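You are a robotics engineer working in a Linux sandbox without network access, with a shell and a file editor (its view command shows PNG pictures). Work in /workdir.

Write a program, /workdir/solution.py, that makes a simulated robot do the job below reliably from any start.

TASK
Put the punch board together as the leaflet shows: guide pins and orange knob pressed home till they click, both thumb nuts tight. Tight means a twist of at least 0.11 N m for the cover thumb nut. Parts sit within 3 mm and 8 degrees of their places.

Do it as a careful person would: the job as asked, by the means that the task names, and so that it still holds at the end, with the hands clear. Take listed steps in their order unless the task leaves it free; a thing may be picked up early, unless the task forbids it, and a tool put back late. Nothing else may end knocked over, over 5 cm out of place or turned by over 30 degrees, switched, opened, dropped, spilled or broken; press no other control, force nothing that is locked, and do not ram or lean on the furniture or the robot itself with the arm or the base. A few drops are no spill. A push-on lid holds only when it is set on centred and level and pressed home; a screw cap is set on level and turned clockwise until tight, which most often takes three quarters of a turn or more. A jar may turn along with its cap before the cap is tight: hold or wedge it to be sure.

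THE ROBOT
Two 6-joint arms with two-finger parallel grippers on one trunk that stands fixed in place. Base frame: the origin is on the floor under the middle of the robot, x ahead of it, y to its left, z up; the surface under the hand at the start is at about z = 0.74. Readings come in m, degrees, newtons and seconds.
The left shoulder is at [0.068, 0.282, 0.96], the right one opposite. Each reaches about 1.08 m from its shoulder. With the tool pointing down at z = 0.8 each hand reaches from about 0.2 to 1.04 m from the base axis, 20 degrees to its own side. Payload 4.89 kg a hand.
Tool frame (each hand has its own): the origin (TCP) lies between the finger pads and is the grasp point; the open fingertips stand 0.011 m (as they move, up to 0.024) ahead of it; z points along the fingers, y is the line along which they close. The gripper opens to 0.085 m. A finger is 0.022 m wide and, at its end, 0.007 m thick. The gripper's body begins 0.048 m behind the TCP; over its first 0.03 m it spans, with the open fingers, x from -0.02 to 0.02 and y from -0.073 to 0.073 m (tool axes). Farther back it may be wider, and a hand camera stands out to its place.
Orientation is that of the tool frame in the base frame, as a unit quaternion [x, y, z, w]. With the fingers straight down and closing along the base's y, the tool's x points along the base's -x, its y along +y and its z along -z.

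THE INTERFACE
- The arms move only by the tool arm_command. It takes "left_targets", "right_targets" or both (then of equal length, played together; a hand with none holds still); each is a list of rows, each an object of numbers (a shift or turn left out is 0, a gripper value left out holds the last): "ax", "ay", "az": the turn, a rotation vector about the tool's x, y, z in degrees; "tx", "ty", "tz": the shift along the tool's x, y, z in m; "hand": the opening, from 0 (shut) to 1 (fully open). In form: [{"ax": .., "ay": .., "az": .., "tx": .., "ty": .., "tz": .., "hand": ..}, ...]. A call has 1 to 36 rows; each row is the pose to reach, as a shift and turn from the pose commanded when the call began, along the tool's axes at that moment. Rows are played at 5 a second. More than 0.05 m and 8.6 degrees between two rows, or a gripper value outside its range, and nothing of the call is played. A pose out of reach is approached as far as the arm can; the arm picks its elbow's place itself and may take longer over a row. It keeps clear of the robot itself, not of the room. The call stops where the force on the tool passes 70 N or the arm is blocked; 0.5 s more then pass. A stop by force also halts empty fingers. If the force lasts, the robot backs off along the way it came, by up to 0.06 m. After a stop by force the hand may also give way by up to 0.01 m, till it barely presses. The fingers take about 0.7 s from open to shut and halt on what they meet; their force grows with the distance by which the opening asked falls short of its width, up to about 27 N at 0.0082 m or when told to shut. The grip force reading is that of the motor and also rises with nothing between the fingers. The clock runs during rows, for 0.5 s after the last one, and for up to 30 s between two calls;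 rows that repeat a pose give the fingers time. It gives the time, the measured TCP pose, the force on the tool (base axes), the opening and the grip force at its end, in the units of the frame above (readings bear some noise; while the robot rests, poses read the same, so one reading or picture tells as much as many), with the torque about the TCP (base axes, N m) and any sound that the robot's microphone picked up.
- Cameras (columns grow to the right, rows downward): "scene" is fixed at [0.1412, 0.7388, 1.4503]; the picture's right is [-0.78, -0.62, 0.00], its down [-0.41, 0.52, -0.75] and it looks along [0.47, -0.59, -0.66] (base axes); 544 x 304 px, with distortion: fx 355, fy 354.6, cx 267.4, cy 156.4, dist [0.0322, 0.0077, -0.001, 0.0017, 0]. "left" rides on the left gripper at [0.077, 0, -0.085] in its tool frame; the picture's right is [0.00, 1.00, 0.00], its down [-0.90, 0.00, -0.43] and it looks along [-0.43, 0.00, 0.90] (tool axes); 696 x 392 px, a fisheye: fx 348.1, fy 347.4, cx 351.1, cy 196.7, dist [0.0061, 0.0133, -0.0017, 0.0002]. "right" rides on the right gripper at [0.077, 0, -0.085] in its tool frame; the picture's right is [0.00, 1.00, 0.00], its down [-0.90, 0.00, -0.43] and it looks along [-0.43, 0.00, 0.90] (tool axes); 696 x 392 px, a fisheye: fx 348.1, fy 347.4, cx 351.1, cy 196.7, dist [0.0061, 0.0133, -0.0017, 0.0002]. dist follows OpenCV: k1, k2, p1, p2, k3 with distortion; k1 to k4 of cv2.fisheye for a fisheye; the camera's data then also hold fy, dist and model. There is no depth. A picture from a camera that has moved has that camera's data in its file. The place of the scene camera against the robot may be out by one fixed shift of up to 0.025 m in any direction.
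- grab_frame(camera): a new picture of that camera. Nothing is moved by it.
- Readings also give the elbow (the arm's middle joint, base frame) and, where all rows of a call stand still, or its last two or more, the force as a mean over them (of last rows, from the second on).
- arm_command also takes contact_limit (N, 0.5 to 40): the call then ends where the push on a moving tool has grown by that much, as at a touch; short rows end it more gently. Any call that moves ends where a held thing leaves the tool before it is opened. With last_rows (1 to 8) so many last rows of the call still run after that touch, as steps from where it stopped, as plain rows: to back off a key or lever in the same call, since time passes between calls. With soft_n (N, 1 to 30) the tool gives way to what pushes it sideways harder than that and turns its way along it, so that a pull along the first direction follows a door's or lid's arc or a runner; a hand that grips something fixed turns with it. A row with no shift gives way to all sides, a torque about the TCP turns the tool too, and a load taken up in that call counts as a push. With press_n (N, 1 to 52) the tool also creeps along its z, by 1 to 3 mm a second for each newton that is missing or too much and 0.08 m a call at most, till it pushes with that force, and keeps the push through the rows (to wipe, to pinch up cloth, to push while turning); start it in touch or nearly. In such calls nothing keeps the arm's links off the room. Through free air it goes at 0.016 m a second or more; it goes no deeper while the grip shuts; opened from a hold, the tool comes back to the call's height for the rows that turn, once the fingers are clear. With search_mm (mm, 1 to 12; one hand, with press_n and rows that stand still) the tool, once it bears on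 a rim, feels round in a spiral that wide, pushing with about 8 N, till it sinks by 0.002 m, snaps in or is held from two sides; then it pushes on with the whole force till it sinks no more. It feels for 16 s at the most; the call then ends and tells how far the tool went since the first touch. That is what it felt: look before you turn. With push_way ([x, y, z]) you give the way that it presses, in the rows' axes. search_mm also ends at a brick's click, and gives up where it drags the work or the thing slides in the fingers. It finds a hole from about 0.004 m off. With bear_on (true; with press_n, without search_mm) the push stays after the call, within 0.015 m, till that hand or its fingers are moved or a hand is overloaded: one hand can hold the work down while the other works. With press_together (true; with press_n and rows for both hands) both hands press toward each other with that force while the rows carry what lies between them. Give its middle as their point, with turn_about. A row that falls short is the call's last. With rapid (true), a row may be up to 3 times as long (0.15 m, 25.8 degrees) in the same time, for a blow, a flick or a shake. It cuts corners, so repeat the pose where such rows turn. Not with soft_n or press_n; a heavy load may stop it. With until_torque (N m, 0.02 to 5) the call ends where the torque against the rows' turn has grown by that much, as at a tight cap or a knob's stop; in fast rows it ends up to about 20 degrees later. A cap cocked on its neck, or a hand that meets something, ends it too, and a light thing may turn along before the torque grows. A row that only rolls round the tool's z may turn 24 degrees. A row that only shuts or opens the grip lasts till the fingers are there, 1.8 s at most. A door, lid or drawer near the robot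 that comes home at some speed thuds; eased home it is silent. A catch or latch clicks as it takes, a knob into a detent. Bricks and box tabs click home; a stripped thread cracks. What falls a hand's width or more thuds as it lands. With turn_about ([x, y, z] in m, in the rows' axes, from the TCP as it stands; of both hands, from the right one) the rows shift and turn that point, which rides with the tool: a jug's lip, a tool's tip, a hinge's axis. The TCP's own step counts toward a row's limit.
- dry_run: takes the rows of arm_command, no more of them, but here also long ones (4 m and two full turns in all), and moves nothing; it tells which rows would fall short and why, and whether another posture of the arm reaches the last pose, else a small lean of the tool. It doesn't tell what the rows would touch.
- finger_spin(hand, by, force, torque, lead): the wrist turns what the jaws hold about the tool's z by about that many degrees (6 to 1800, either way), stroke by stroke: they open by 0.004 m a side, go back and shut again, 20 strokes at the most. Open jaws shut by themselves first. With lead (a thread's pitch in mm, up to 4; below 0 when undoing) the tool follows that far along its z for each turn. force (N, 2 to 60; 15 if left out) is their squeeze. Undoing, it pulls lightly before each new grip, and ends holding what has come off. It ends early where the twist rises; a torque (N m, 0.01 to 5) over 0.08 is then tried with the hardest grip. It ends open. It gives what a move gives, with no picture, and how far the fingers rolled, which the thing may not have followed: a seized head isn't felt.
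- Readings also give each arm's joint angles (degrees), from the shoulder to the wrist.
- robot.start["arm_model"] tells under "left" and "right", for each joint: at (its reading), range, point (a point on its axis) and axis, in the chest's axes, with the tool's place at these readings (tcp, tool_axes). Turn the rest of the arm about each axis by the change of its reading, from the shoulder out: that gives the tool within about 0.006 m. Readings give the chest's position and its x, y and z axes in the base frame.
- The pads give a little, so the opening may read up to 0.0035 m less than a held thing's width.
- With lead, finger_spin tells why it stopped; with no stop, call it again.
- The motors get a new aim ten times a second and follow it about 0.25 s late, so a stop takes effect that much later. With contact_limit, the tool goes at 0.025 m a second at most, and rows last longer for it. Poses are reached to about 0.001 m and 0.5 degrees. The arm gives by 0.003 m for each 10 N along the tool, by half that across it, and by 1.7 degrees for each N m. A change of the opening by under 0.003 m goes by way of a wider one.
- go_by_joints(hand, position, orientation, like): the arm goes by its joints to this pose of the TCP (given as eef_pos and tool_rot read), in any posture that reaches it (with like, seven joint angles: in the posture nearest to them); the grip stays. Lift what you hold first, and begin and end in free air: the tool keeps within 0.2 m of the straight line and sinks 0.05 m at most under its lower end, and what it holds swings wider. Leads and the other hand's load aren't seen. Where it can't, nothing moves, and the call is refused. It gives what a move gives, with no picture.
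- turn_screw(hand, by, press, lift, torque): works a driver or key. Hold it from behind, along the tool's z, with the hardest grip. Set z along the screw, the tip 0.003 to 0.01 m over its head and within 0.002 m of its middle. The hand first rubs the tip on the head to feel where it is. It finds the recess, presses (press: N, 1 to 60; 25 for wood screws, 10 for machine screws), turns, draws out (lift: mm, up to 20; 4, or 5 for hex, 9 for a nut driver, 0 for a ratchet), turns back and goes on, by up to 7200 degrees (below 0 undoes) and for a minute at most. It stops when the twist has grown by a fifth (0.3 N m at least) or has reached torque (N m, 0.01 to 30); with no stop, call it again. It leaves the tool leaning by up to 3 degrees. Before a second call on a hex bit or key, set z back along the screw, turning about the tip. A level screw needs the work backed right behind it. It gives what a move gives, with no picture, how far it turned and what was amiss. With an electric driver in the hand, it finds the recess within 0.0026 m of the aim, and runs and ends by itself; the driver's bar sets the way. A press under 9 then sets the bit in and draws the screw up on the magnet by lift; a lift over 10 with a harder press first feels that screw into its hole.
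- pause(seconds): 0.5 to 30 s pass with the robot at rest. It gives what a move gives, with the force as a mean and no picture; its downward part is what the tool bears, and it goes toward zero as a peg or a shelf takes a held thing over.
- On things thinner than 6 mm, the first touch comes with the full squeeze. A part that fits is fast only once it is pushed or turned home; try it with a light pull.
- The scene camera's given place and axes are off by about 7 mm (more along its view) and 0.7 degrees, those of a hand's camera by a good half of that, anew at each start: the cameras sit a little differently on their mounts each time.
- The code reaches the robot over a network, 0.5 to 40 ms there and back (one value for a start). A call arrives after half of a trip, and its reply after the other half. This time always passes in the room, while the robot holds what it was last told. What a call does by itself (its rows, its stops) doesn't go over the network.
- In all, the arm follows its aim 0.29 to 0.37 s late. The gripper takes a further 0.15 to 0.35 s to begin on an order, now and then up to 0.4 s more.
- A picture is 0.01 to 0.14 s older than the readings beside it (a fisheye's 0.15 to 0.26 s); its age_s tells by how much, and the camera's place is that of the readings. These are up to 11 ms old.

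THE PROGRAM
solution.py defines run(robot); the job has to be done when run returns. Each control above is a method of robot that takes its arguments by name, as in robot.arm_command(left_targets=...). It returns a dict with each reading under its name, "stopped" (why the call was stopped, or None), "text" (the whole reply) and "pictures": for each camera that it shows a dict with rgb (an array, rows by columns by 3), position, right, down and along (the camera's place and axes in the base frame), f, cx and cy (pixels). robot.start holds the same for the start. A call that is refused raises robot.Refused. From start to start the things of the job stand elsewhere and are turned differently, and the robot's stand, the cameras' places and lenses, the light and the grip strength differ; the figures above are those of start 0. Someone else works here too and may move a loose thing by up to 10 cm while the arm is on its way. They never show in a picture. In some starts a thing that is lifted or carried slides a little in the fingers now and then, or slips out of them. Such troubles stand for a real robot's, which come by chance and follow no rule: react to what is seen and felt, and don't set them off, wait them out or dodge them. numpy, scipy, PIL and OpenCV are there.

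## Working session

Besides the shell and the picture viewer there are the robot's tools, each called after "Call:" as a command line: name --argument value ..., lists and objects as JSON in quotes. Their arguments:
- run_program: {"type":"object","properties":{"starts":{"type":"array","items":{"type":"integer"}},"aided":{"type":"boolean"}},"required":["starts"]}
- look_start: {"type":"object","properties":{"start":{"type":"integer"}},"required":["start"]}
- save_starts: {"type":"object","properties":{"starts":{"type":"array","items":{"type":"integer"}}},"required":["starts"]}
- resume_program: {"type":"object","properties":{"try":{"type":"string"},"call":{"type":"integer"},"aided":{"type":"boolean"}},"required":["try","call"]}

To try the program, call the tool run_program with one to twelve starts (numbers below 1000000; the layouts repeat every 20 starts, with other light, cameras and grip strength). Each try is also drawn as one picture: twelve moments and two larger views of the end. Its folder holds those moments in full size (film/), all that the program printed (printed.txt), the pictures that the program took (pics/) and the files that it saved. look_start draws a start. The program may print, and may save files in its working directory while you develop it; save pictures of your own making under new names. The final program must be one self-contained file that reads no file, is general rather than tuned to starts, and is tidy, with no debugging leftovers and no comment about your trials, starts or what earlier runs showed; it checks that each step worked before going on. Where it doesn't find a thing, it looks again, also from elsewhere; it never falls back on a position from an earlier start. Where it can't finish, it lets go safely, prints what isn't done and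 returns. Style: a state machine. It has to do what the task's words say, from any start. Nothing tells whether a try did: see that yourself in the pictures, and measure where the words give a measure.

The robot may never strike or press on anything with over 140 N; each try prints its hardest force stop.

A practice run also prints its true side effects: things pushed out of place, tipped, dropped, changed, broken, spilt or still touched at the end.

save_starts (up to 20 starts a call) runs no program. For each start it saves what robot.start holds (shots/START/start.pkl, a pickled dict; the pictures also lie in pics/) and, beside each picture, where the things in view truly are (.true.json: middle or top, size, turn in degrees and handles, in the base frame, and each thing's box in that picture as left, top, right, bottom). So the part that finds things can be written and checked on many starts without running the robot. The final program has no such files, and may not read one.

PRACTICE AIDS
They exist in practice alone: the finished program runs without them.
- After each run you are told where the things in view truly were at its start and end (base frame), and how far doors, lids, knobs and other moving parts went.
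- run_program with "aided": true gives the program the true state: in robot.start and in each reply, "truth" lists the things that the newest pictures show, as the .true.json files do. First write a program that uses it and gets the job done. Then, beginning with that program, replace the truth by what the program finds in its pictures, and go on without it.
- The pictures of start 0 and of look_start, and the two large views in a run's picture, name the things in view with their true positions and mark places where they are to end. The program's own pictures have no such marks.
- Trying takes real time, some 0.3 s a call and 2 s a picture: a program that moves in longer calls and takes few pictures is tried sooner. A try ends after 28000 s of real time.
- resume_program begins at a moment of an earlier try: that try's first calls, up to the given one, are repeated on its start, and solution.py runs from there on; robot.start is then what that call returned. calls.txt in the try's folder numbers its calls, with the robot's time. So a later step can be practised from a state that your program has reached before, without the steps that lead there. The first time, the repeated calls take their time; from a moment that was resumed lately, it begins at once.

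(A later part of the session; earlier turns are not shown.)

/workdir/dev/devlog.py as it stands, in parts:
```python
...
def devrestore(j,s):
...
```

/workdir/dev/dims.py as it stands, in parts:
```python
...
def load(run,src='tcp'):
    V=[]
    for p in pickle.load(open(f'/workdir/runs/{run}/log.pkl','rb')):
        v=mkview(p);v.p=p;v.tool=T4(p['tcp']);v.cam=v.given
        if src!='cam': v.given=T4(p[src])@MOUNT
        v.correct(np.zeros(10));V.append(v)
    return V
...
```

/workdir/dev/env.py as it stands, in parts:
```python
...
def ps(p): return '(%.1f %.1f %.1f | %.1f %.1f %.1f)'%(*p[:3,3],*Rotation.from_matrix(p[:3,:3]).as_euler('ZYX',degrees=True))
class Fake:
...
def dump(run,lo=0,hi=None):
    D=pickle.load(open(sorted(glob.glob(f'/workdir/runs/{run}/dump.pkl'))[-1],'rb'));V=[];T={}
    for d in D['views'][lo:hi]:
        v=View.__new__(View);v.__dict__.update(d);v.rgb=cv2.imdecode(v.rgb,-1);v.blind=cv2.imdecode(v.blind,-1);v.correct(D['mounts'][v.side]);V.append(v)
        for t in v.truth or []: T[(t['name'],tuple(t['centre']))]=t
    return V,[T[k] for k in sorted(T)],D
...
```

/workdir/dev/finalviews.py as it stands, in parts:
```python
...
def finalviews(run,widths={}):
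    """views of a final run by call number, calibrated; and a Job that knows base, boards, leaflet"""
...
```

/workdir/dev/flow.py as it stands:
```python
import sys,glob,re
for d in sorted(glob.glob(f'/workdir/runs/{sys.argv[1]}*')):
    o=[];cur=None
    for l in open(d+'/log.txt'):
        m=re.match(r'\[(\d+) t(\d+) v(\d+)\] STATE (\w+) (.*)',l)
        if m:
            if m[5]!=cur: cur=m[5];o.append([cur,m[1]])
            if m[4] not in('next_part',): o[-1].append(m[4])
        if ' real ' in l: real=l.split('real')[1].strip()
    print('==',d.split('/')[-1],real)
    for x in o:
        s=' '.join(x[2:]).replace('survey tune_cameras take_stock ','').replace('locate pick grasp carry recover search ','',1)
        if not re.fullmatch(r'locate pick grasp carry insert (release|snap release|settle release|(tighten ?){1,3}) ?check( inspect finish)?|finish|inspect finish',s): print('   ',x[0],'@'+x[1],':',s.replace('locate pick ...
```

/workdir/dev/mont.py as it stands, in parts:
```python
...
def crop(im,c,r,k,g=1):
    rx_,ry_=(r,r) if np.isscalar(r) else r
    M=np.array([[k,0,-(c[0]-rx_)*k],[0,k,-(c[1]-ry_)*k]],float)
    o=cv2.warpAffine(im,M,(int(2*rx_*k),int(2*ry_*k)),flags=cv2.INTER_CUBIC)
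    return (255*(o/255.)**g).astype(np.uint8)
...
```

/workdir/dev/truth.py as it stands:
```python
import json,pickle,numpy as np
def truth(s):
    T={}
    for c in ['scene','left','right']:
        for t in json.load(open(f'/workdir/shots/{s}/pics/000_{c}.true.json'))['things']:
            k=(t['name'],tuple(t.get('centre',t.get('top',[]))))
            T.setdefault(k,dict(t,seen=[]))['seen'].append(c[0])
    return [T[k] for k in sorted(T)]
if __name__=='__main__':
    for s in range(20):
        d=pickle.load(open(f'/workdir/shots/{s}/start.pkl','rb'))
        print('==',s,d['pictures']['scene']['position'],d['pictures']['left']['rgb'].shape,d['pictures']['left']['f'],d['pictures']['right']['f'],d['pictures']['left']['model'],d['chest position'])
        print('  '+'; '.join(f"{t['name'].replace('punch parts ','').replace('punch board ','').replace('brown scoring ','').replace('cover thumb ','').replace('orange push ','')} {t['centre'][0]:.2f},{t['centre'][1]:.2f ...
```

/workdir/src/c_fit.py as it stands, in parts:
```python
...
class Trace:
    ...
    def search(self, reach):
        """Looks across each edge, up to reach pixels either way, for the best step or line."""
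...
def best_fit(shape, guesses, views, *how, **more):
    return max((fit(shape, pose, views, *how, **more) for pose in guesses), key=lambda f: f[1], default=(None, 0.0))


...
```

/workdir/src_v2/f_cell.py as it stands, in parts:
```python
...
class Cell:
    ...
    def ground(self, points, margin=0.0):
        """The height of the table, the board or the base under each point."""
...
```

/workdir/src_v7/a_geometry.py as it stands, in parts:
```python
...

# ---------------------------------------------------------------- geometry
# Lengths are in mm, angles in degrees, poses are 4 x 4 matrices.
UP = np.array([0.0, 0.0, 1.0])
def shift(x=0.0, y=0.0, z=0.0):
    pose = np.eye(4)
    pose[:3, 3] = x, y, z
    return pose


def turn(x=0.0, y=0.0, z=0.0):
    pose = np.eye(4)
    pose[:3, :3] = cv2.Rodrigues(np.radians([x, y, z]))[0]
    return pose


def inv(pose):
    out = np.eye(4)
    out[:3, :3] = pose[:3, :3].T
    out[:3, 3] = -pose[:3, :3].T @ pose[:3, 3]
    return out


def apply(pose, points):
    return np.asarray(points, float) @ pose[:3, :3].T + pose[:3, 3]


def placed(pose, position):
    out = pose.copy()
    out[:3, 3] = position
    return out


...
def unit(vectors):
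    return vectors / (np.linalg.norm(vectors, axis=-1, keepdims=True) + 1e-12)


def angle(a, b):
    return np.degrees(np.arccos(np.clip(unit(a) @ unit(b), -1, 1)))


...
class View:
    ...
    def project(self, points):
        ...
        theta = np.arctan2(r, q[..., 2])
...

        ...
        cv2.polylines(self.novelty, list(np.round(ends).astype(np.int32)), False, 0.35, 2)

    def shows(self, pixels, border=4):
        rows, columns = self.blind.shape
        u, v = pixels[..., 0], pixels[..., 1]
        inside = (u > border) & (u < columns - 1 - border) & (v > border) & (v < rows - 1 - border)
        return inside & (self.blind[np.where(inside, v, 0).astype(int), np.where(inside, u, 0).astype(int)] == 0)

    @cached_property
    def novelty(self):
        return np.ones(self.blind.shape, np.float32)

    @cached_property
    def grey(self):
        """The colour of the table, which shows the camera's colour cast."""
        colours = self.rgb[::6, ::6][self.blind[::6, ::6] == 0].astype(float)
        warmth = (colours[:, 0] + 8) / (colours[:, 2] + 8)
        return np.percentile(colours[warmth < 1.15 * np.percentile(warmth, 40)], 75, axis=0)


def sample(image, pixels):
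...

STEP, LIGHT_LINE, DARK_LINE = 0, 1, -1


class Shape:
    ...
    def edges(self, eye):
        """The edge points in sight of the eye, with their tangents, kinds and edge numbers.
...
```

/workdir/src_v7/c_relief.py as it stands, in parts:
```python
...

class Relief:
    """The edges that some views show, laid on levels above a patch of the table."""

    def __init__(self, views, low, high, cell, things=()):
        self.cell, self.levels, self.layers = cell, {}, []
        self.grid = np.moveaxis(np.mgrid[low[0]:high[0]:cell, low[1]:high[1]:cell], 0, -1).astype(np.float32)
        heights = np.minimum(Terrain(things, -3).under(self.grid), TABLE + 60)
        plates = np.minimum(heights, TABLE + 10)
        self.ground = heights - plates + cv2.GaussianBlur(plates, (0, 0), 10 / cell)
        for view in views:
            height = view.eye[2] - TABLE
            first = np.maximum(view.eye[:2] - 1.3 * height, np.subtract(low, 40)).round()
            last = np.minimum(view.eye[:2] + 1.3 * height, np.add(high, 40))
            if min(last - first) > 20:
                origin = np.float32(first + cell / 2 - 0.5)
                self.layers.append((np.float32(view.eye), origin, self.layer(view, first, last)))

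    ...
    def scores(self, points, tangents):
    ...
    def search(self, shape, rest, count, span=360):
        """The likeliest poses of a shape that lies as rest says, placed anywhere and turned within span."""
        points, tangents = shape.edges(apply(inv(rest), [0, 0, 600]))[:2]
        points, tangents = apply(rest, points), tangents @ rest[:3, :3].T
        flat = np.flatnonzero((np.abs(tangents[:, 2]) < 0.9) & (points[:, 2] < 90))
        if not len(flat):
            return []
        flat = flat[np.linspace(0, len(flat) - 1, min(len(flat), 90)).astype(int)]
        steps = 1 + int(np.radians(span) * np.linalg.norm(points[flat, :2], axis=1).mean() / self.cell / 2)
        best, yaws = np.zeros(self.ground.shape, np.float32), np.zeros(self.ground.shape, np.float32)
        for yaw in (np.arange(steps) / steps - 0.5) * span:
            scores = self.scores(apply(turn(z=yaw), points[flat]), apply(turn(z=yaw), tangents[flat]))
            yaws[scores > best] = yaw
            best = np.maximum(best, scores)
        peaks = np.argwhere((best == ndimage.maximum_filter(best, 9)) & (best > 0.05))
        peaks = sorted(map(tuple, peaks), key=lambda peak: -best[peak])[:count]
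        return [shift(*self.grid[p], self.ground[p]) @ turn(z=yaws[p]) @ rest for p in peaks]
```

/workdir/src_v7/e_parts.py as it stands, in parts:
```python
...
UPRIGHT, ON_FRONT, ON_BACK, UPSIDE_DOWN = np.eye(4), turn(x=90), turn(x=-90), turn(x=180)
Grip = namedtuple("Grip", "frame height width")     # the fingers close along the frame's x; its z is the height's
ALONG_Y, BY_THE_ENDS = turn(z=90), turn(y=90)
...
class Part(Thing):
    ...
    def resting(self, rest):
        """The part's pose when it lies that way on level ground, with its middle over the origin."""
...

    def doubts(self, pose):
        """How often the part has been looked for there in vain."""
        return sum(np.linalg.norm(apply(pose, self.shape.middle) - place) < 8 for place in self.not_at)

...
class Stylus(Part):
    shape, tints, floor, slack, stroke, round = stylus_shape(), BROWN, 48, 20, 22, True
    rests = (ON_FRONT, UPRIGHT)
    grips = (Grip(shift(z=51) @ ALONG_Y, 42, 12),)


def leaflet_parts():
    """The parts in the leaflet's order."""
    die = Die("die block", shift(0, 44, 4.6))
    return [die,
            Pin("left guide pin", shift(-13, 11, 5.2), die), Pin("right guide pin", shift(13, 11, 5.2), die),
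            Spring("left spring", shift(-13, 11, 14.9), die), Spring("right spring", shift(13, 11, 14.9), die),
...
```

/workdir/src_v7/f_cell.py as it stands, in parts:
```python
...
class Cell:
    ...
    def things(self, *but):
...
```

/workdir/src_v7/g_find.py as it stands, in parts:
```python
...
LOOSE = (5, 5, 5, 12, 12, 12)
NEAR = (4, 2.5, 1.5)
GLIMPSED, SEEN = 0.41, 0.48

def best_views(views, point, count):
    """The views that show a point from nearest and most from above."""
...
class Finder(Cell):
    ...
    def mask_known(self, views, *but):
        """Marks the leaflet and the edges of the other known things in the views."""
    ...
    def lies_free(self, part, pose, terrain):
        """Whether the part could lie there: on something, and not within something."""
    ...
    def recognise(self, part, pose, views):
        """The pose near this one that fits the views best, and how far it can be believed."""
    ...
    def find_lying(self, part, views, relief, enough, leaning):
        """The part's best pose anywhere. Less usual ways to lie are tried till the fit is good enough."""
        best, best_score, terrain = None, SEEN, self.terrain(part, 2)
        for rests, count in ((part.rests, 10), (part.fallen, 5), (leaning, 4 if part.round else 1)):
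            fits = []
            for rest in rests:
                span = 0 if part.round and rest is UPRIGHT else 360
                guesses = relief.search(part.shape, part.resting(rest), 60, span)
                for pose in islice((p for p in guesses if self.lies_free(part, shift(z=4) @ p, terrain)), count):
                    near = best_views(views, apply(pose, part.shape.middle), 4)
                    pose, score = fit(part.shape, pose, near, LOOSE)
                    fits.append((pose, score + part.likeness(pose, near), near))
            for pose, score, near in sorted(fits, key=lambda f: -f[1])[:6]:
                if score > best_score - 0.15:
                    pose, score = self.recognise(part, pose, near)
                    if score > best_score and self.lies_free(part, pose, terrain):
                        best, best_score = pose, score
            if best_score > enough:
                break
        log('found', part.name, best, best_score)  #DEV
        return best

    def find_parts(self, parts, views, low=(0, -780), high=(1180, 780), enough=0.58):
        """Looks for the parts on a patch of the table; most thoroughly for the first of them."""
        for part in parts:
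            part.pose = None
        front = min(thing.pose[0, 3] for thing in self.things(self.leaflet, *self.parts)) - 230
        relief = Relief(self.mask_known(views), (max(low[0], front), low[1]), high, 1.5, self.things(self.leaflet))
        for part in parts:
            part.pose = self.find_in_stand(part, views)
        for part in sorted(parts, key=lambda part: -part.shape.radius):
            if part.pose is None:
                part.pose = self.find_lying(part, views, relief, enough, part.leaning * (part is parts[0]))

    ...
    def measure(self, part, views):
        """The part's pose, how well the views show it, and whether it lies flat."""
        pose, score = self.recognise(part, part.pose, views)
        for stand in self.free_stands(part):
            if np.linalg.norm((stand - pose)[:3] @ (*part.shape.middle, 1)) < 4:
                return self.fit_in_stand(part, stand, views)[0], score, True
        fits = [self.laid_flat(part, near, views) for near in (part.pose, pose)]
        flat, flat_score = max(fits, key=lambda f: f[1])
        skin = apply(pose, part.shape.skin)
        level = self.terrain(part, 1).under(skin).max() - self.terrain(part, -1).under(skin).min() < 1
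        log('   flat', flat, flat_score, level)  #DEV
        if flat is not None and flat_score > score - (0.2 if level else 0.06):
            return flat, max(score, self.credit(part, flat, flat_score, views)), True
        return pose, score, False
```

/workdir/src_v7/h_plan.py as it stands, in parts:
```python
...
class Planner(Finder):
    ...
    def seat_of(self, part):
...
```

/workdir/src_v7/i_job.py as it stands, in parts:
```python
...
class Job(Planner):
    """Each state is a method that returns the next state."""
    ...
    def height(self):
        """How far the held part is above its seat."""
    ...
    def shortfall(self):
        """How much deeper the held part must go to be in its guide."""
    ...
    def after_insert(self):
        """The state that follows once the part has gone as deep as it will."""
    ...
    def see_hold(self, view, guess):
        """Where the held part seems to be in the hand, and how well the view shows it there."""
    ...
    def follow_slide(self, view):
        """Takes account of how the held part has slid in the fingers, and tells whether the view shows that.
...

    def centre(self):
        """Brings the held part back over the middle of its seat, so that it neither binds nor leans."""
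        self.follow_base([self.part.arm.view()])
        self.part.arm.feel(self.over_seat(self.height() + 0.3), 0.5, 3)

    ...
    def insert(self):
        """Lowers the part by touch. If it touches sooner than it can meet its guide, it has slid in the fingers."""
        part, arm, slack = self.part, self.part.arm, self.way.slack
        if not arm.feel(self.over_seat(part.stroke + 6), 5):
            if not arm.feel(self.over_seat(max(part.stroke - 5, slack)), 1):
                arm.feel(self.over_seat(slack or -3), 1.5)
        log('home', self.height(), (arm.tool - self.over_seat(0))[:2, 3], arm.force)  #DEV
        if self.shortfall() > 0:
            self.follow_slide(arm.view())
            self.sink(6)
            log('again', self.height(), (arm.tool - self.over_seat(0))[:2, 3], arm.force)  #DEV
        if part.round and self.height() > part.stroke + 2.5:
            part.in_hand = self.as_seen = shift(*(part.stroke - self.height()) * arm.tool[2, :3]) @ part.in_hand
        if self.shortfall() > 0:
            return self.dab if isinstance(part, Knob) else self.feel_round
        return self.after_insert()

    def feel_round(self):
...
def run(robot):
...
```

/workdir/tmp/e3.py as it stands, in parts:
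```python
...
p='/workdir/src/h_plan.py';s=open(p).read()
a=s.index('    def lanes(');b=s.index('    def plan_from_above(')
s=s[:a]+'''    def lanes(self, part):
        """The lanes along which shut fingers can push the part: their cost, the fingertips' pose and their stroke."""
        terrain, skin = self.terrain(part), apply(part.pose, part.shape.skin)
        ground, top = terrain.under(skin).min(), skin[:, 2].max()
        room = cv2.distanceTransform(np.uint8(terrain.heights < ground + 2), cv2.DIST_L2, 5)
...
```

```bash
cd /workdir && cat > tmp/tints.py <<'E'
import glob,re,numpy as np,collections
np.set_printoptions(precision=2,suppress=True)
T=collections.defaultdict(list)
for d in sorted(glob.glob('runs/01[3-8]*/log.txt')+glob.glob('runs/02[0-7]*/log.txt')+glob.glob('runs/031*/log.txt')):
    st=None
    for l in open(d):
        m=re.search(r'STATE (\w+)',l)
        if m: st=m[1]
        m=re.search(r'rec (.*?) \((.*?)\) (\S+) \[(.*?)\]',l)
        if m and st=='locate' and float(m[3])>.58:
            c=np.array(m[4].split(),float)
            if len(c)==3: T[m[1].replace('left ','').replace('right ','')].append(c)
for k,v in T.items():
    v=np.array(v);print(k,len(v),'min',v.min(0),'2%',np.percentile(v,2,axis=0),'98%',np.percentile(v,98,axis=0),'max',v.max(0))
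E
python3 tmp/tints.py; grep -n "^GREY" -A5 src/e_parts.py; awk '$1>=543 && $1<=640' runs/032_start172/calls.txt | awk '{printf "%s", substr($4,1,1)}'; echo
cat > tmp/e172.py <<'E'
exec(open('/workdir/dev/finalviews.py').read())
J,V=pickle.load(open('tmp/j172.pkl','rb'));p=J.part=J.parts[-1];p.pose=None
def spots(v):
    red=np.log((v.rgb[...,0]+np.float32(8))/(v.rgb[...,1]+np.float32(8)));red=cv2.GaussianBlur(red,(0,0),1.5)
    return np.minimum(cv2.morphologyEx(red,cv2.MORPH_TOPHAT,np.ones((35,35))),.2)
for name,vs,lo,hi in (('search',[V[c] for c in range(532,543,2)],(430,-40),(830,360)),('survey',list(V.values())[-18:],(430,-780),(1180,780)),('survey',list(V.values())[-38:-20],(430,-780),(1180,780))):
    J.mask_known(vs);R=Relief(vs,lo,hi,1.5,J.things(J.leaflet));t0=time.time()
    pl=np.dstack([R.grid,R.ground])[::2,::2];votes=n=0
    for v in vs:
        s=spots(v)
        for z in (35,55,75):
            px=v.project(pl+z*UP);w=v.shows(px);votes=votes+sample(s,px)*w;n=n+w
    best=votes/(n+3);pk=np.argwhere((best==ndimage.maximum_filter(best,9)));pk=sorted(map(tuple,pk),key=lambda q:-best[q])[:6]
    print(name,[v.n for v in vs][::5],time.time()-t0,*[(pl[q].round(),round(float(best[q]),3)) for q in pk])
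cv2.imwrite('tmp/a.png',np.vstack([np.hstack([V[c].rgb[...,::-1],cv2.cvtColor(np.uint8(spots(V[c])*1200),cv2.COLOR_GRAY2BGR)]) for c in (532,536)]))
E
python3 tmp/e172.py
```

```text
die block 161 min [-0.   -0.01 -0.68] 2% [ 0.01  0.   -0.6 ] 98% [ 0.05  0.06 -0.02] max [0.06 0.08 0.01]
guide pin 219 min [-0.05 -0.08 -1.48] 2% [-0.04 -0.03 -1.09] 98% [ 0.04  0.05 -0.16] max [ 0.05  0.06 -0.15]
spring 487 min [ 0.    0.01 -1.43] 2% [ 0.01  0.02 -1.25] 98% [ 0.05  0.06 -0.5 ] max [ 0.07  0.08 -0.42]
notch punch 158 min [ 0.   -0.02 -1.42] 2% [ 0.   -0.01 -1.38] 98% [ 0.04  0.03 -0.27] max [ 0.07  0.03 -0.19]
inch fence 139 min [-0.01  0.06 -0.31] 2% [ 0.03  0.06 -0.11] 98% [0.08 0.14 0.09] max [0.08 0.15 0.11]
centimetre fence 155 min [ 0.25  0.64 -0.55] 2% [ 0.31  0.69 -0.45] 98% [ 0.43  1.02 -0.19] max [ 0.43  1.04 -0.12]
head cover 138 min [ 0.01 -0.1  -1.21] 2% [ 0.01 -0.1  -1.2 ] 98% [ 0.03 -0.05 -0.85] max [ 0.04 -0.04 -0.82]
thumb nut 247 min [ 0.06  0.43 -0.66] 2% [ 0.12  0.44 -0.65] 98% [ 0.24  0.75 -0.11] max [ 0.25  0.76 -0.03]
orange knob 97 min [ 0.24  0.57 -0.65] 2% [ 0.3   0.62 -0.63] 98% [ 0.42  1.01 -0.17] max [ 0.43  1.04 -0.15]
stylus 78 min [ 0.16  0.06 -1.01] 2% [ 0.16  0.06 -0.98] 98% [ 0.29  0.2  -0.54] max [ 0.3   0.22 -0.48]
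7:GREY = ((-0.12, -0.25, -3), (0.15, 0.2, 2))
8-CREAM = ((-0.12, -0.05, -0.7), (0.18, 0.35, 2))
9-BRASS = ((-0.1, 0.18, -3), (0.33, 1.2, 2))
10-ORANGE = ((0.15, 0.45, -3), (0.7, 1.6, 2))
11-BROWN = ((0.12, 0.05, -3), (0.9, 0.7, 0))
12-
agagagagagagagagagagagagagagagagagagagagagagagagagagagagagagagagagagagaagagagagagagagagagaagagagag
search [532, 542] 0.10112261772155762 (array([640., 167., 746.], dtype=float32), 0.168) (array([694., -37., 793.], dtype=float32), 0.101) (array([694., -10., 793.], dtype=float32), 0.087) (array([715.,  -4., 760.], dtype=float32), 0.081) (array([733., -40., 750.], dtype=float32), 0.067) (array([682.,  11., 750.], dtype=float32), 0.059)
survey [726, 736, 747, 757] 1.0572404861450195 (array([640., 168., 746.], dtype=float32), 0.175) (array([ 715., -162.,  750.], dtype=float32), 0.126) (array([694., -72., 750.], dtype=float32), 0.125) (array([ 715., -141.,  750.], dtype=float32), 0.119) (array([712., -81., 793.], dtype=float32), 0.102) (array([712., -51., 783.], dtype=float32), 0.084)
survey [684, 695, 705, 716] 0.7538232803344727 (array([634., 177., 746.], dtype=float32), 0.163) (array([ 721., -135.,  760.], dtype=float32), 0.127) (array([694., -72., 750.], dtype=float32), 0.124) (array([721., -99., 793.], dtype=float32), 0.117) (array([700., -54., 783.], dtype=float32), 0.103) (array([ 721., -195.,  745.], dtype=float32), 0.09)
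```

View /workdir/tmp/a.png

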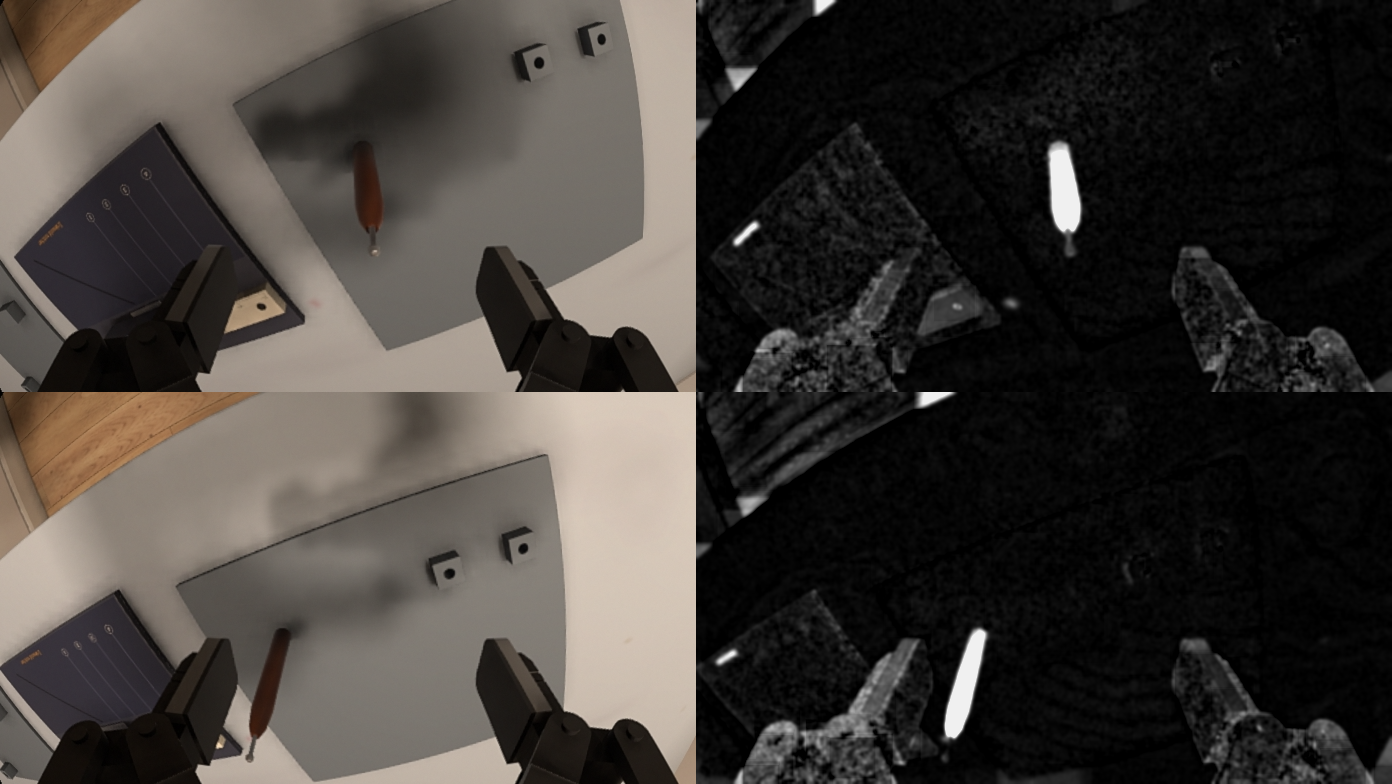

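```bash
cd /workdir && cat dev/ed.py && python3 - <<'E'
def sub(f,a,b):
    import glob
    p=glob.glob(f'/workdir/src/*{f}*.py')[0];s=open(p).read();assert s.count(a)==1,(f,a,s.count(a));open(p,'w').write(s.replace(a,b))
sub('geometry','''    @cached_property
    def grey(self):''','''    @cached_property
    def red_streaks(self):
        """0 to 1: where the picture shows something narrow that is redder than what lies round it."""
        red, green, _ = cv2.split(cv2.GaussianBlur(np.log(self.rgb + np.float32(8)), (0, 0), 1.5))
        return np.minimum(5 * cv2.morphologyEx(red - green, cv2.MORPH_TOPHAT, np.ones((41, 41))), 1)

    @cached_property
    def grey(self):''')
sub('geometry','''STEP, LIGHT_LINE, DARK_LINE = 0, 1, -1
''','''def red_share(lines, views):
    """How much of each line of points the views show as a red streak."""
    red = shown = np.zeros(len(lines))
    for view in views:
        pixels = view.project(lines)
        seen = view.shows(pixels)
        columns, rows = np.int32(pixels * seen[..., None] + 0.5).T
        red, shown = red + (view.red_streaks[rows, columns].T * seen).sum(1), shown + seen.sum(1)
    return red / (shown + 3)


STEP, LIGHT_LINE, DARK_LINE = 0, 1, -1
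''')
sub('relief','''        self.cell, self.levels, self.layers = cell, {}, []''','''        self.views, self.cell, self.levels, self.layers = views, cell, {}, []''')
sub('relief','''        peaks = np.argwhere((best == ndimage.maximum_filter(best, 9)) & (best > 0.05))
        peaks = sorted(map(tuple, peaks), key=lambda peak: -best[peak])[:count]
        return [shift(*self.grid[p], self.ground[p]) @ turn(z=yaws[p]) @ rest for p in peaks]
''','''        return [shift(*self.grid[p], self.ground[p]) @ turn(z=yaws[p]) @ rest for p in peaks(best, count)]

    def red_posts(self, count):
        """The likeliest poses of something reddish that stands upright; from above it shows too few edges."""
        feet = np.dstack([self.grid, self.ground])[::2, ::2]
        red = red_share(feet.reshape(-1, 1, 3) + np.outer((15, 45, 75), UP), self.views).reshape(feet.shape[:2])
        return [shift(*feet[p]) for p in peaks(cv2.GaussianBlur(red, (0, 0), 1.5), count)]
''')
sub('relief','''class Relief:''','''def peaks(scores, count):
    cells = np.argwhere((scores == ndimage.maximum_filter(scores, 9)) & (scores > 0.05))
    return sorted(map(tuple, cells), key=lambda cell: -scores[cell])[:count]


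class Relief:''')
sub('parts','BROWN = ((0.12, 0.05, -3), (0.9, 0.7, 0))','BROWN = ((0.09, -0.05, -3), (0.9, 0.7, 0))')
sub('parts','''    def doubts(self, pose):''','''    def guesses(self, rest, relief):
        """The likeliest poses of the part if it lies that way."""
        return relief.search(self.shape, self.resting(rest), 60, 0 if self.round and rest is UPRIGHT else 360)

    def doubts(self, pose):''')
sub('parts','''    grips = (Grip(shift(z=51) @ ALONG_Y, 42, 12),)
''','''    grips = (Grip(shift(z=51) @ ALONG_Y, 42, 12),)

    def guesses(self, rest, relief):
        return relief.red_posts(60) if rest is UPRIGHT else super().guesses(rest, relief)

    def likeness(self, pose, views):
        return 0.25 * red_share(apply(pose, [np.outer(range(25, 80, 2), UP)]), views)[0] - 0.18
''')
sub('find','''                span = 0 if part.round and rest is UPRIGHT else 360
                guesses = relief.search(part.shape, part.resting(rest), 60, span)
                for pose in islice((p for p in guesses if self.lies_free(part, shift(z=4) @ p, terrain)), count):
''','''                free = (pose for pose in part.guesses(rest, relief) if self.lies_free(part, shift(z=4) @ pose, terrain))
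                for pose in islice(free, count):
''')
sub('find','''        pose, score = self.recognise(part, part.pose, views)
        for stand in''','''        pose, score = self.recognise(part, part.pose, views)
        if score < SEEN:
            beside = [shift(x, y) @ part.pose for x, y in product(range(-12, 13, 6), repeat=2)]
            anew = self.recognise(part, best_fit(part.shape, beside, views, LOOSE)[0], views)
            pose, score = anew if anew[1] > PLAIN else (pose, score)
        for stand in''')
sub('find','GLIMPSED, SEEN = 0.41, 0.48','GLIMPSED, SEEN, PLAIN = 0.41, 0.48, 0.58')
sub('find','high=(1180, 780), enough=0.58)','high=(1180, 780), enough=PLAIN)')
sub('job','''    def centre(self):''','''    def follow_touch(self, view):
        """Takes account of how a round part must have slid, if it rests on the rim of its guide.

        The touch tells how far it has slid down, and the view then tells how far aside. Gives whether it is far aside.
        """
        part, up, early = self.part, view.tool[2, :3], self.height() - self.part.stroke
        slid, across = shift(*-early * up) @ part.in_hand, unit(np.cross(up, (0, 1, 0)))
        sights = [(*self.see_hold(view, shift(*aside * across) @ slid), abs(aside)) for aside in range(-12, 13)]
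        seen, score, aside = max(sights, key=lambda sight: sight[1] + 0.07 * (sight[2] == 0))
        astray = aside > 2 and score > max(0.52, self.see_hold(view, part.in_hand)[1] + 0.03)
        log('touch', early, aside, score, astray)  #DEV
        if astray or early > 2.5:
            part.in_hand = self.as_seen = seen if astray else slid
        return astray

    def centre(self):''')
sub('job','''        if part.round and self.height() > part.stroke + 2.5:
            part.in_hand = self.as_seen = shift(*(part.stroke - self.height()) * arm.tool[2, :3]) @ part.in_hand
        if self.shortfall() > 0:
            return self.dab if isinstance(part, Knob) else self.feel_round
        return self.after_insert()
''','''        if self.shortfall() <= 0:
            return self.after_insert()
        if part.round and self.follow_touch(arm.view()):
            return self.withdraw
        return self.dab if isinstance(part, Knob) else self.feel_round
''')
sub('job','"""Lowers the part by touch. If it touches sooner than it can meet its guide, it has slid in the fingers."""','"""Lowers the part into its guide by touch. If it stops short, it may have slid in the fingers."""')
E
cat > tmp/f172.py <<'E'
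exec(open('/workdir/dev/finalviews.py').read())
J,V=pickle.load(open('tmp/j172.pkl','rb'));p=J.part=J.parts[-1]
for off in (0,8,14):
    p.pose=shift(636-off*.87,167-off*.5,750);t0=time.time()
    r=J.measure(p,J.mask_known([V[528],V[530]],p));print(off,ps(r[0]),r[1:],time.time()-t0)
L=list(V.values())
for name,vs,a in (('search',[V[c] for c in range(532,543,2)],((430,-40),(830,360),.7)),('survey',L[-18:],()),('survey',L[-38:-20],()),('survey',L[-58:-40],())):
    t0=time.time();J.find_parts([p],vs,*a);print(name,ps(p.pose),p.pose is not None and J.recognise(p,p.pose,best_views(vs,p.middle,4))[1],time.time()-t0)
J.held=p;p.arm=J.arms[1];J.spin=np.eye(4)
for c in (478,490,503):
    p.in_hand=J.as_seen=shift(-.5,0,72.7)@turn(x=180);p.arm.tool=V[c].tool;J.spin=placed(inv(J.seat_of(p))@V[c].tool@p.in_hand,(0,0,0))
    _ST['echo']=1;J.follow_slide(V[c]);print(J.follow_touch(V[c]),ps(p.in_hand));J.follow_slide(V[c]);print(ps(p.in_hand))
E
python3 tmp/f172.py
```

```text
def sub(f,a,b):
    import glob
    p=f if '/' in f else glob.glob('/workdir/src/*'+f+'.py')[0];s=open(p).read();assert s.count(a)==1,(f,s.count(a),a);open(p,'w').write(s.replace(a,b))
0 (636.2 167.1 746.0 | -90.2 -0.0 0.0) (np.float64(0.7941153856512713), True) 0.4846668243408203
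8 (636.2 167.1 746.0 | -48.8 -0.0 0.0) (np.float64(0.8011727951047151), True) 1.0840351581573486
14 (636.2 167.1 746.0 | -57.9 -0.0 0.0) (np.float64(0.7860395387603076), True) 1.0611398220062256
search (635.9 167.2 745.9 | -15.8 -0.0 0.0) 0.7646238541151158 1.7782201766967773
survey (635.8 167.1 746.8 | -26.4 0.0 -0.1) 0.8142514673395613 6.550083875656128
survey (636.1 167.1 747.5 | -26.7 0.2 0.4) 0.8398234216165587 6.288963556289673
survey (635.8 167.0 747.4 | -5.8 -0.1 -0.1) 0.7918313432265048 6.200589179992676
[0 t0 v0] slide True [ 0.01 -0.16  6.  ] [-0. -0.  0.] 0.44 w 85.30 expect [ 757.07 -175.27  837.08] 
[0 t0 v0] touch 6.56 8 0.62 True
True (-8.5 -0.2 85.3 | 0.0 0.0 180.0)
[0 t0 v0] slide False [-0.   -0.04 -0.5 ] [-0.  0.  0.] 0.63 w 85.30 expect [ 765.01 -174.32  824.53] 
(-8.5 -0.2 85.3 | 0.0 0.0 180.0)
[0 t0 v0] slide True [ 0.01 -0.2   3.  ] [-0. -0.  0.] 0.46 w 85.30 expect [ 757.17 -174.78  833.96] 
[0 t0 v0] touch 6.43 8 0.64 True
True (-8.5 -0.2 82.2 | 0.0 -0.0 180.0)
[0 t0 v0] slide False [ 0.   -0.01  0.5 ] [-0. -0.  0.] 0.66 w 85.30 expect [ 765.12 -173.88  824.53] 
(-8.5 -0.2 82.2 | 0.0 -0.0 180.0)
[0 t0 v0] slide True [0.01 0.03 3.  ] [ 0. -0. -0.] 0.46 w 85.30 expect [ 757.09 -174.47  831.31] 
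[0 t0 v0] touch 3.79 5 0.48 False
False (-0.5 0.0 79.5 | -0.0 -0.0 -180.0)
[0 t0 v0] slide True [-0.01 -0.   -3.5 ] [-0.  0.  0.] 0.47 w 85.30 expect [ 757.08 -174.43  824.53] 
(-0.5 0.0 76.0 | -0.0 -0.0 -180.0)
```

```bash
cd /workdir && cat > tmp/reg.py <<'E'
exec(open('dev/env.py').read());cv2.setNumThreads(1)
from multiprocessing import Pool
N=['die b','guide','guide','spring','spring','notch','inch f','centim','head','thumb','thumb','knob','stylus']
def one(run):
    out=[];V,T,D=dump(run);S=D['snaps']+[dict(v=len(V),state='end')];k=0
    for a,b in zip(S,S[1:]):
        sty=a['part']==12 and a['state'] in('search','locate');lost=a['state']=='locate' and b['state']=='search'
        if (sty or lost) and b['v']>a['v'] and k<8:
            k+=1
            j=Job(Fake(int(run.split('start')[1])))
            try: devrestore(j,dict(a,state='search'))
            except Exception as e: continue
            p=j.part;vs=V[a['v']:b['v']];t0=time.time()
            if p.top is None: p.top=UP
            tr=list({tuple(t['centre']):t for v in vs for t in v.truth or [] if N[a['part']] in t['name']}.values());sc=[]
            if a['state']=='search':
                p.pose=None;j.find_parts([p],vs,j.last_seen[:2]-200,j.last_seen[:2]+200,.7)
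                if p.pose is not None: sc=['%.2f'%j.recognise(p,p.pose,best_views(vs,p.middle,4))[1]]
            else: p.pose,*sc=j.measure(p,j.mask_known(vs,p));sc[0]='%.2f'%sc[0]
            m=j.last_seen if p.pose is None else p.middle;t=min(tr,key=lambda t:np.linalg.norm(np.array(t['centre'])*1000-m),default=None)
            if a['state']=='locate' and (sty and not lost and float(sc[0])>.62 or lost and float(sc[0])<.41): out.append('same');continue
            out.append(' '.join(map(str,(run,a['v'],a['state'],'->',b['state'],p.name,'NONE' if p.pose is None else 'tilt %d'%angle(p.pose[:3,2],UP),*sc,t and ('true',t['tilt'],(np.array(t['centre'])*1000-m).round(1))))))
    return out
R=[d.split('/')[1] for d in sorted(glob.glob('runs/01[5-8]*/dump.pkl')+glob.glob('runs/02[38]*/dump.pkl')+glob.glob('runs/031*/dump.pkl'))]
with Pool(4) as P: O=sum(P.map(one,R,1),[])
print(O.count('same'),'unchanged');print('\n'.join(o for o in O if o!='same'))
E
nproc; python3 tmp/reg.py
```

```text
2
99 unchanged
015_start77 202 locate -> search orange knob tilt 0 0.77 True ('true', 0, array([0.3, 0.1, 0.5]))
016_start66 72 locate -> search notch punch tilt 36 0.78 True ('true', 36, array([ 0.4, -0.1, -0.3]))
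017_start100 200 search -> end stylus tilt 89 0.89 ('true', 90, array([-0.7,  0.1,  1.2]))
017_start101 267 search -> end stylus tilt 89 0.87 ('true', 90, array([ 0.8,  0.3, -0.7]))
017_start103 188 search -> end stylus tilt 90 0.88 ('true', 90, array([ 0.2,  0.1, -0.5]))
017_start106 124 locate -> search notch punch tilt 36 0.78 True ('true', 36, array([-0.6,  0.9, -0.3]))
017_start107 216 search -> end stylus tilt 89 0.84 ('true', 90, array([-0.4, -0. ,  1.1]))
018_start111 213 search -> locate stylus NONE ('true', 55, array([ 10.2, -15.1, -28.4]))
018_start111 221 search -> survey stylus NONE ('true', 55, array([163. , -91.7,  33.6]))
018_start112 174 search -> locate stylus tilt 90 0.83 ('true', 90, array([ 0.3, -0.6,  0.3]))
018_start113 210 search -> locate stylus tilt 89 0.84 ('true', 90, array([0.2, 0.2, 0.9]))
018_start114 206 search -> survey stylus tilt 0 0.69 ('true', 0, array([-0.2,  0.5,  0.2]))
018_start115 210 search -> locate stylus tilt 90 0.79 ('true', 90, array([ 0.3, -0. , -0.2]))
018_start116 224 search -> locate stylus tilt 90 0.83 ('true', 90, array([-0.6,  0.1,  0.3]))
018_start116 232 search -> locate stylus tilt 90 0.75 ('true', 90, array([-0.7, -0. ,  0.5]))
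018_start116 240 search -> locate stylus tilt 89 0.81 ('true', 90, array([-0.1,  0.6,  0.7]))
018_start116 248 search -> locate stylus tilt 88 0.73 ('true', 90, array([-0.2,  0.7, -0.4]))
018_start117 245 search -> survey stylus tilt 0 0.61 ('true', 0, array([-0.1, -0.2,  0.9]))
018_start117 272 search -> locate stylus tilt 90 0.87 ('true', 90, array([0.9, 0.2, 0.3]))
023_start133 131 locate -> pick stylus tilt 0 0.62 True ('true', 0, array([-0.3, -0.6,  1.7]))
028_start134 2 locate -> search die block tilt 0 0.71 False ('true', 0, array([-0.2,  0.1, -0.2]))
031_start142 112 locate -> search right thumb nut tilt 0 0.41 True None
031_start146 72 locate -> search notch punch tilt 36 0.79 True None
```

```bash
cd /workdir && python3 dev/flow.py 018_start111 | grep stylus; grep -n "found stylus\|located" runs/018_start111/log.txt | tail -8 | cut -c1-200; ECHO=1 python3 dev/refind.py search 018_start111:213:221 | cut -c1-150; cat > tmp/g.py <<'E'
exec(open('dev/env.py').read())
V,T,D=dump('018_start111',213,221)
t=[t for t in T if 'stylus' in t['name']][0];c=np.array(t['centre'])*1000;print(t)
ims=[np.hstack([crop(v.rgb,v.project(c),95,2,.8),crop(np.uint8(np.dstack([v.red_streaks*255]*3)),v.project(c),95,2,1)]) for v in V[:6]]
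cv2.imwrite('tmp/a.png',np.vstack([np.hstack(ims[k:k+2]) for k in (0,2,4)])[...,::-1])
E
python3 tmp/g.py
```

```text
    stylus @635 : LPG carry recover check search locate search SURVEY LPG CI RC inspect finish
433:[555 t1310 v186] located (654.2 -433.0 740.0 | -132.5 0.0 0.0) [ 654.22 -433.02  747.  ] True TRUE [ 654. -433.  747.] tilt 0 z [0.74, 0.754]
461:[583 t1524 v192] located (704.8 -237.7 746.0 | -123.4 0.0 0.0) [ 704.83 -237.73  758.5 ] True TRUE [ 705. -238.  759.] tilt 0 z [0.746, 0.772]
480:[610 t1571 v201] located (681.8 -82.6 740.0 | -48.7 0.0 0.0) [681.84 -82.56 752.5 ] True TRUE [682. -83. 753.] tilt 0 z [0.74, 0.766]
504:[640 t1637 v208] located (746.8 -356.1 746.1 | -87.6 -0.1 0.1) [ 746.74 -356.01  798.57] True TRUE [ 747. -356.  800.] tilt 0 z [0.746, 0.853]
535:[671 t1692 v219] found stylus (430.3 51.2 740.9 | -0.5 -20.3 90.5) 0.55
547:[687 t1720 v227] found stylus None 0.48
566:[725 t1778 v245] found stylus (610.5 -132.4 744.9 | -148.1 -11.8 54.2) 0.65
572:[733 t1822 v249] located (610.2 -132.0 744.8 | -152.2 -6.1 54.8) [593.03 -92.51 774.88] False TRUE [593. -93. 774.] tilt 55 z [0.738, 0.81]
[0 t0 v0] base (661.9 37.2 739.9 | -160.9 0.0 0.0) 0.81
[0 t0 v0]    stand stylus (747.0 -355.8 746.0 | -87.6 -0.1 -0.0) 0.04
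[0 t0 v0]    rec stylus (430.0 -78.5 750.7 | 0.3 -0.2 79.7) 0.66 [ 0.21  0.27 -0.67] 0.67 0 0
[0 t0 v0]    rec stylus (429.9 -73.4 747.3 | 0.2 1.0 75.9) 0.66 [ 0.21  0.27 -0.66] 0.69 0 0
[0 t0 v0]    rec stylus (430.6 -160.5 771.2 | -179.7 -0.7 103.9) 0.64 [ 0.16  0.21 -0.42] 0.81 0 0
[0 t0 v0]    rec stylus (430.3 51.2 740.9 | -0.5 -20.3 90.5) 0.55 [ 0.2   0.27 -0.32] 1.87 0 0
[0 t0 v0]    rec stylus (430.2 -128.4 758.5 | 180.0 -0.0 89.8) 0.57 [ 0.18  0.25 -0.43] 1.00 0 0
[0 t0 v0]    rec stylus (430.4 -142.7 767.4 | -179.2 1.4 108.0) 0.52 [ 0.19  0.26 -0.51] 0.99 0 0
[0 t0 v0]    rec stylus (429.9 -78.4 748.2 | 0.0 1.8 72.2) 0.68 [ 0.21  0.27 -0.67] 0.66 0 0
[0 t0 v0]    rec stylus (429.8 -72.3 742.2 | -1.3 5.1 69.0) 0.66 [ 0.21  0.27 -0.67] 0.68 0 0
[0 t0 v0]    rec stylus (429.9 -78.4 748.7 | 2.0 -5.1 73.9) 0.67 [ 0.21  0.27 -0.67] 0.67 0 0
[0 t0 v0]    rec stylus (429.8 -89.5 744.1 | 6.4 -6.5 51.4) 0.63 [ 0.21  0.27 -0.64] 0.61 0 0
[0 t0 v0]    rec stylus (430.9 -152.9 775.7 | -179.7 -1.6 114.5) 0.62 [ 0.17  0.22 -0.46] 0.87 0 0
[0 t0 v0]    rec stylus (430.4 -65.6 764.6 | -0.1 -0.1 92.9) 0.65 [ 0.19  0.26 -0.6 ] 0.70 0 0
[0 t0 v0] found stylus None 0.48
018_start111 213 stylus NONE ('true', 55, array([ 10.2, -15.1, -28.4])) 4s
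[0 t0 v0]    stand stylus (746.9 -355.9 746.0 | -87.6 -0.0 0.0) 0.00
[0 t0 v0] found stylus None 0.48
018_start111 221 stylus NONE ('true', 55, array([163. , -91.7,  33.6])) 2s
{'name': 'brown scoring stylus', 'centre': [0.593, -0.093, 0.774], 'size': [0.012, 0.012, 0.107], 'yaw': -55.0, 'tilt': 55, 'foot_top_z': [0.738, 0.81]}
```

View /workdir/tmp/a.png

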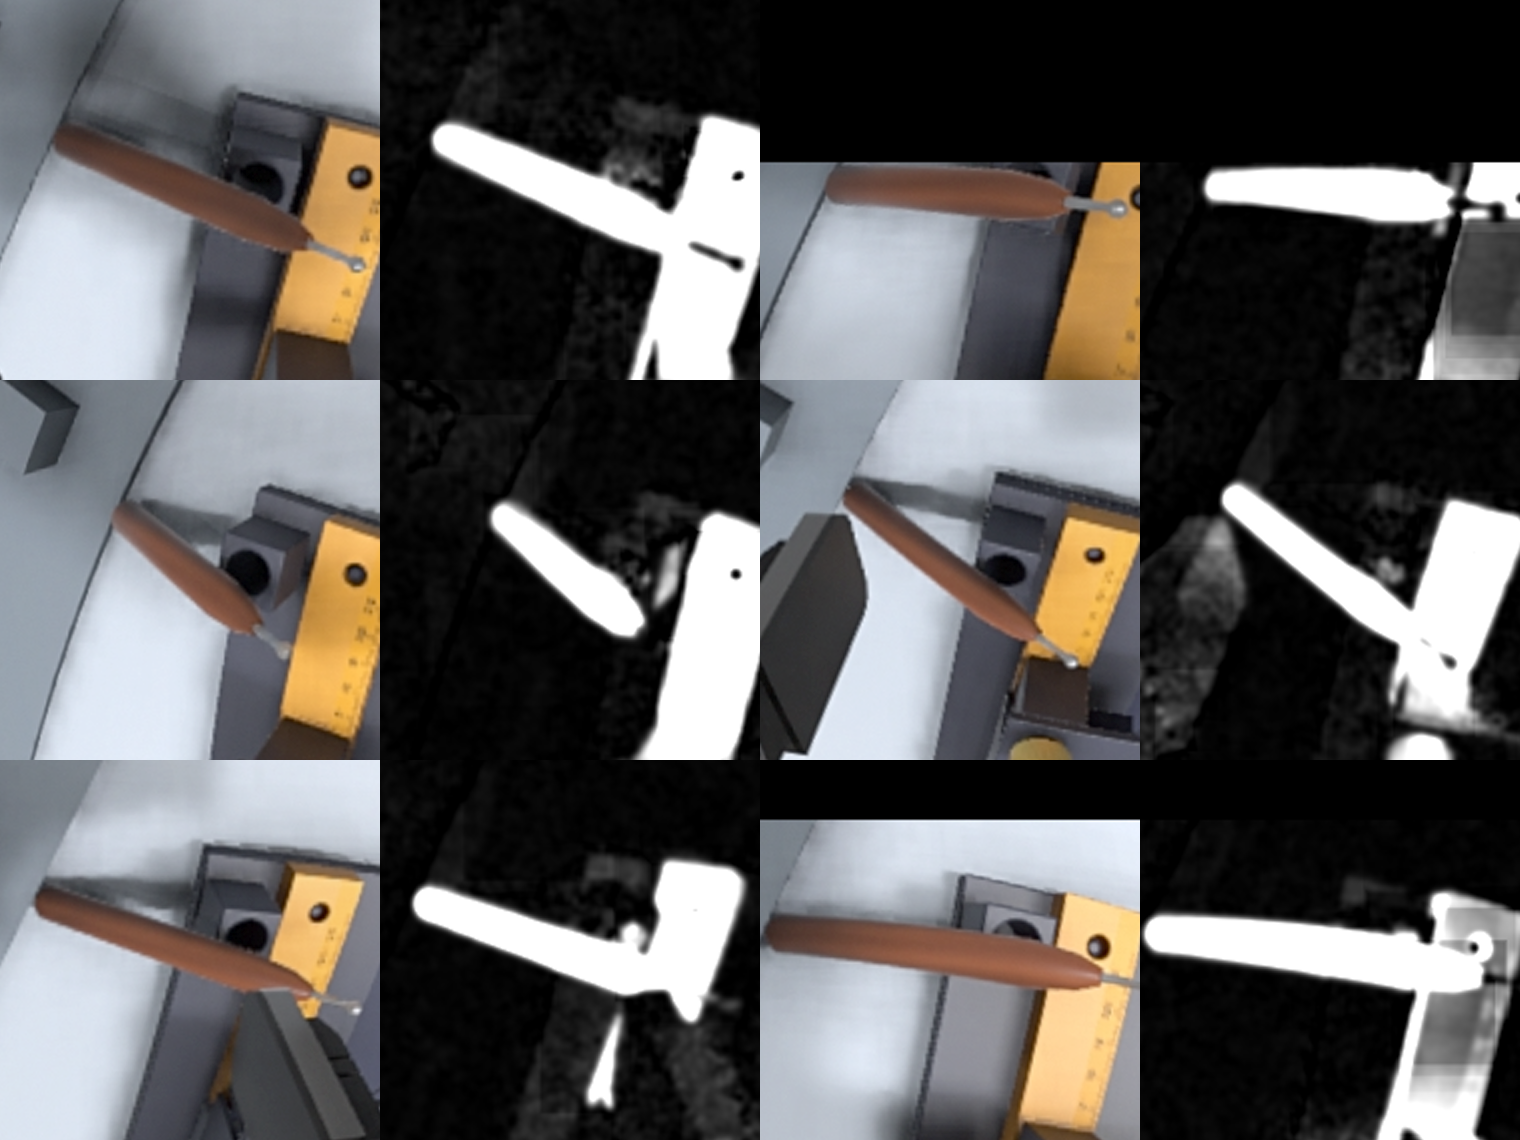

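```bash
cd /workdir && ls && md5sum solution.py solution_032.py && wc -l src/*.py solution.py && cat build.py
```

```text
build.py
dev
pics
runs
shots
solution.py
solution_019.py
solution_032.py
src
src_v1
src_v2
src_v3
src_v4
src_v5
src_v6
src_v7
start0
tmp
ed8b411cc193b1457caa2c2af396f9d7  solution.py
ed8b411cc193b1457caa2c2af396f9d7  solution_032.py
   299 src/a_geometry.py
   116 src/b_shapes.py
   124 src/c_fit.py
   111 src/c_relief.py
   141 src/d_arm.py
   220 src/e_parts.py
   124 src/f_cell.py
   199 src/g_find.py
   174 src/h_plan.py
   608 src/i_job.py
  2022 solution.py
  4138 total
"""build.py [final] | [RUN:CALL ...] [extra.py]"""
import sys,glob,pickle,re
src=''.join(open(f).read() for f in sorted(glob.glob('/workdir/src/*.py')))
a=sys.argv[1:]
if a and a[0]=='final': out=''.join(l for l in src.splitlines(True) if '#DEV' not in l)
else:
    out=src+'\n\n'+open('/workdir/dev/devlog.py').read();R=[]
    for x in a:
        if ':' in x:
            run,n=x.split(':');S=pickle.load(open(f'/workdir/runs/{run}/dump.pkl','rb'))['snaps'];s=[s for s in S if s['n']==int(n)][-1]
            t=[float(l.split()[1]) for l in open(f'/workdir/runs/{run}/calls.txt') if l.split()[0]==n][0]
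            print(s['state'],s['part'],t);R.append((t,s))
    if R: out+='_RESUME=%r\n'%pickle.dumps(R)
    if a and a[-1].endswith('.py'): out+=open(a[-1]).read()
open('/workdir/solution.py','w').write(out);compile(out,'s','exec')
```

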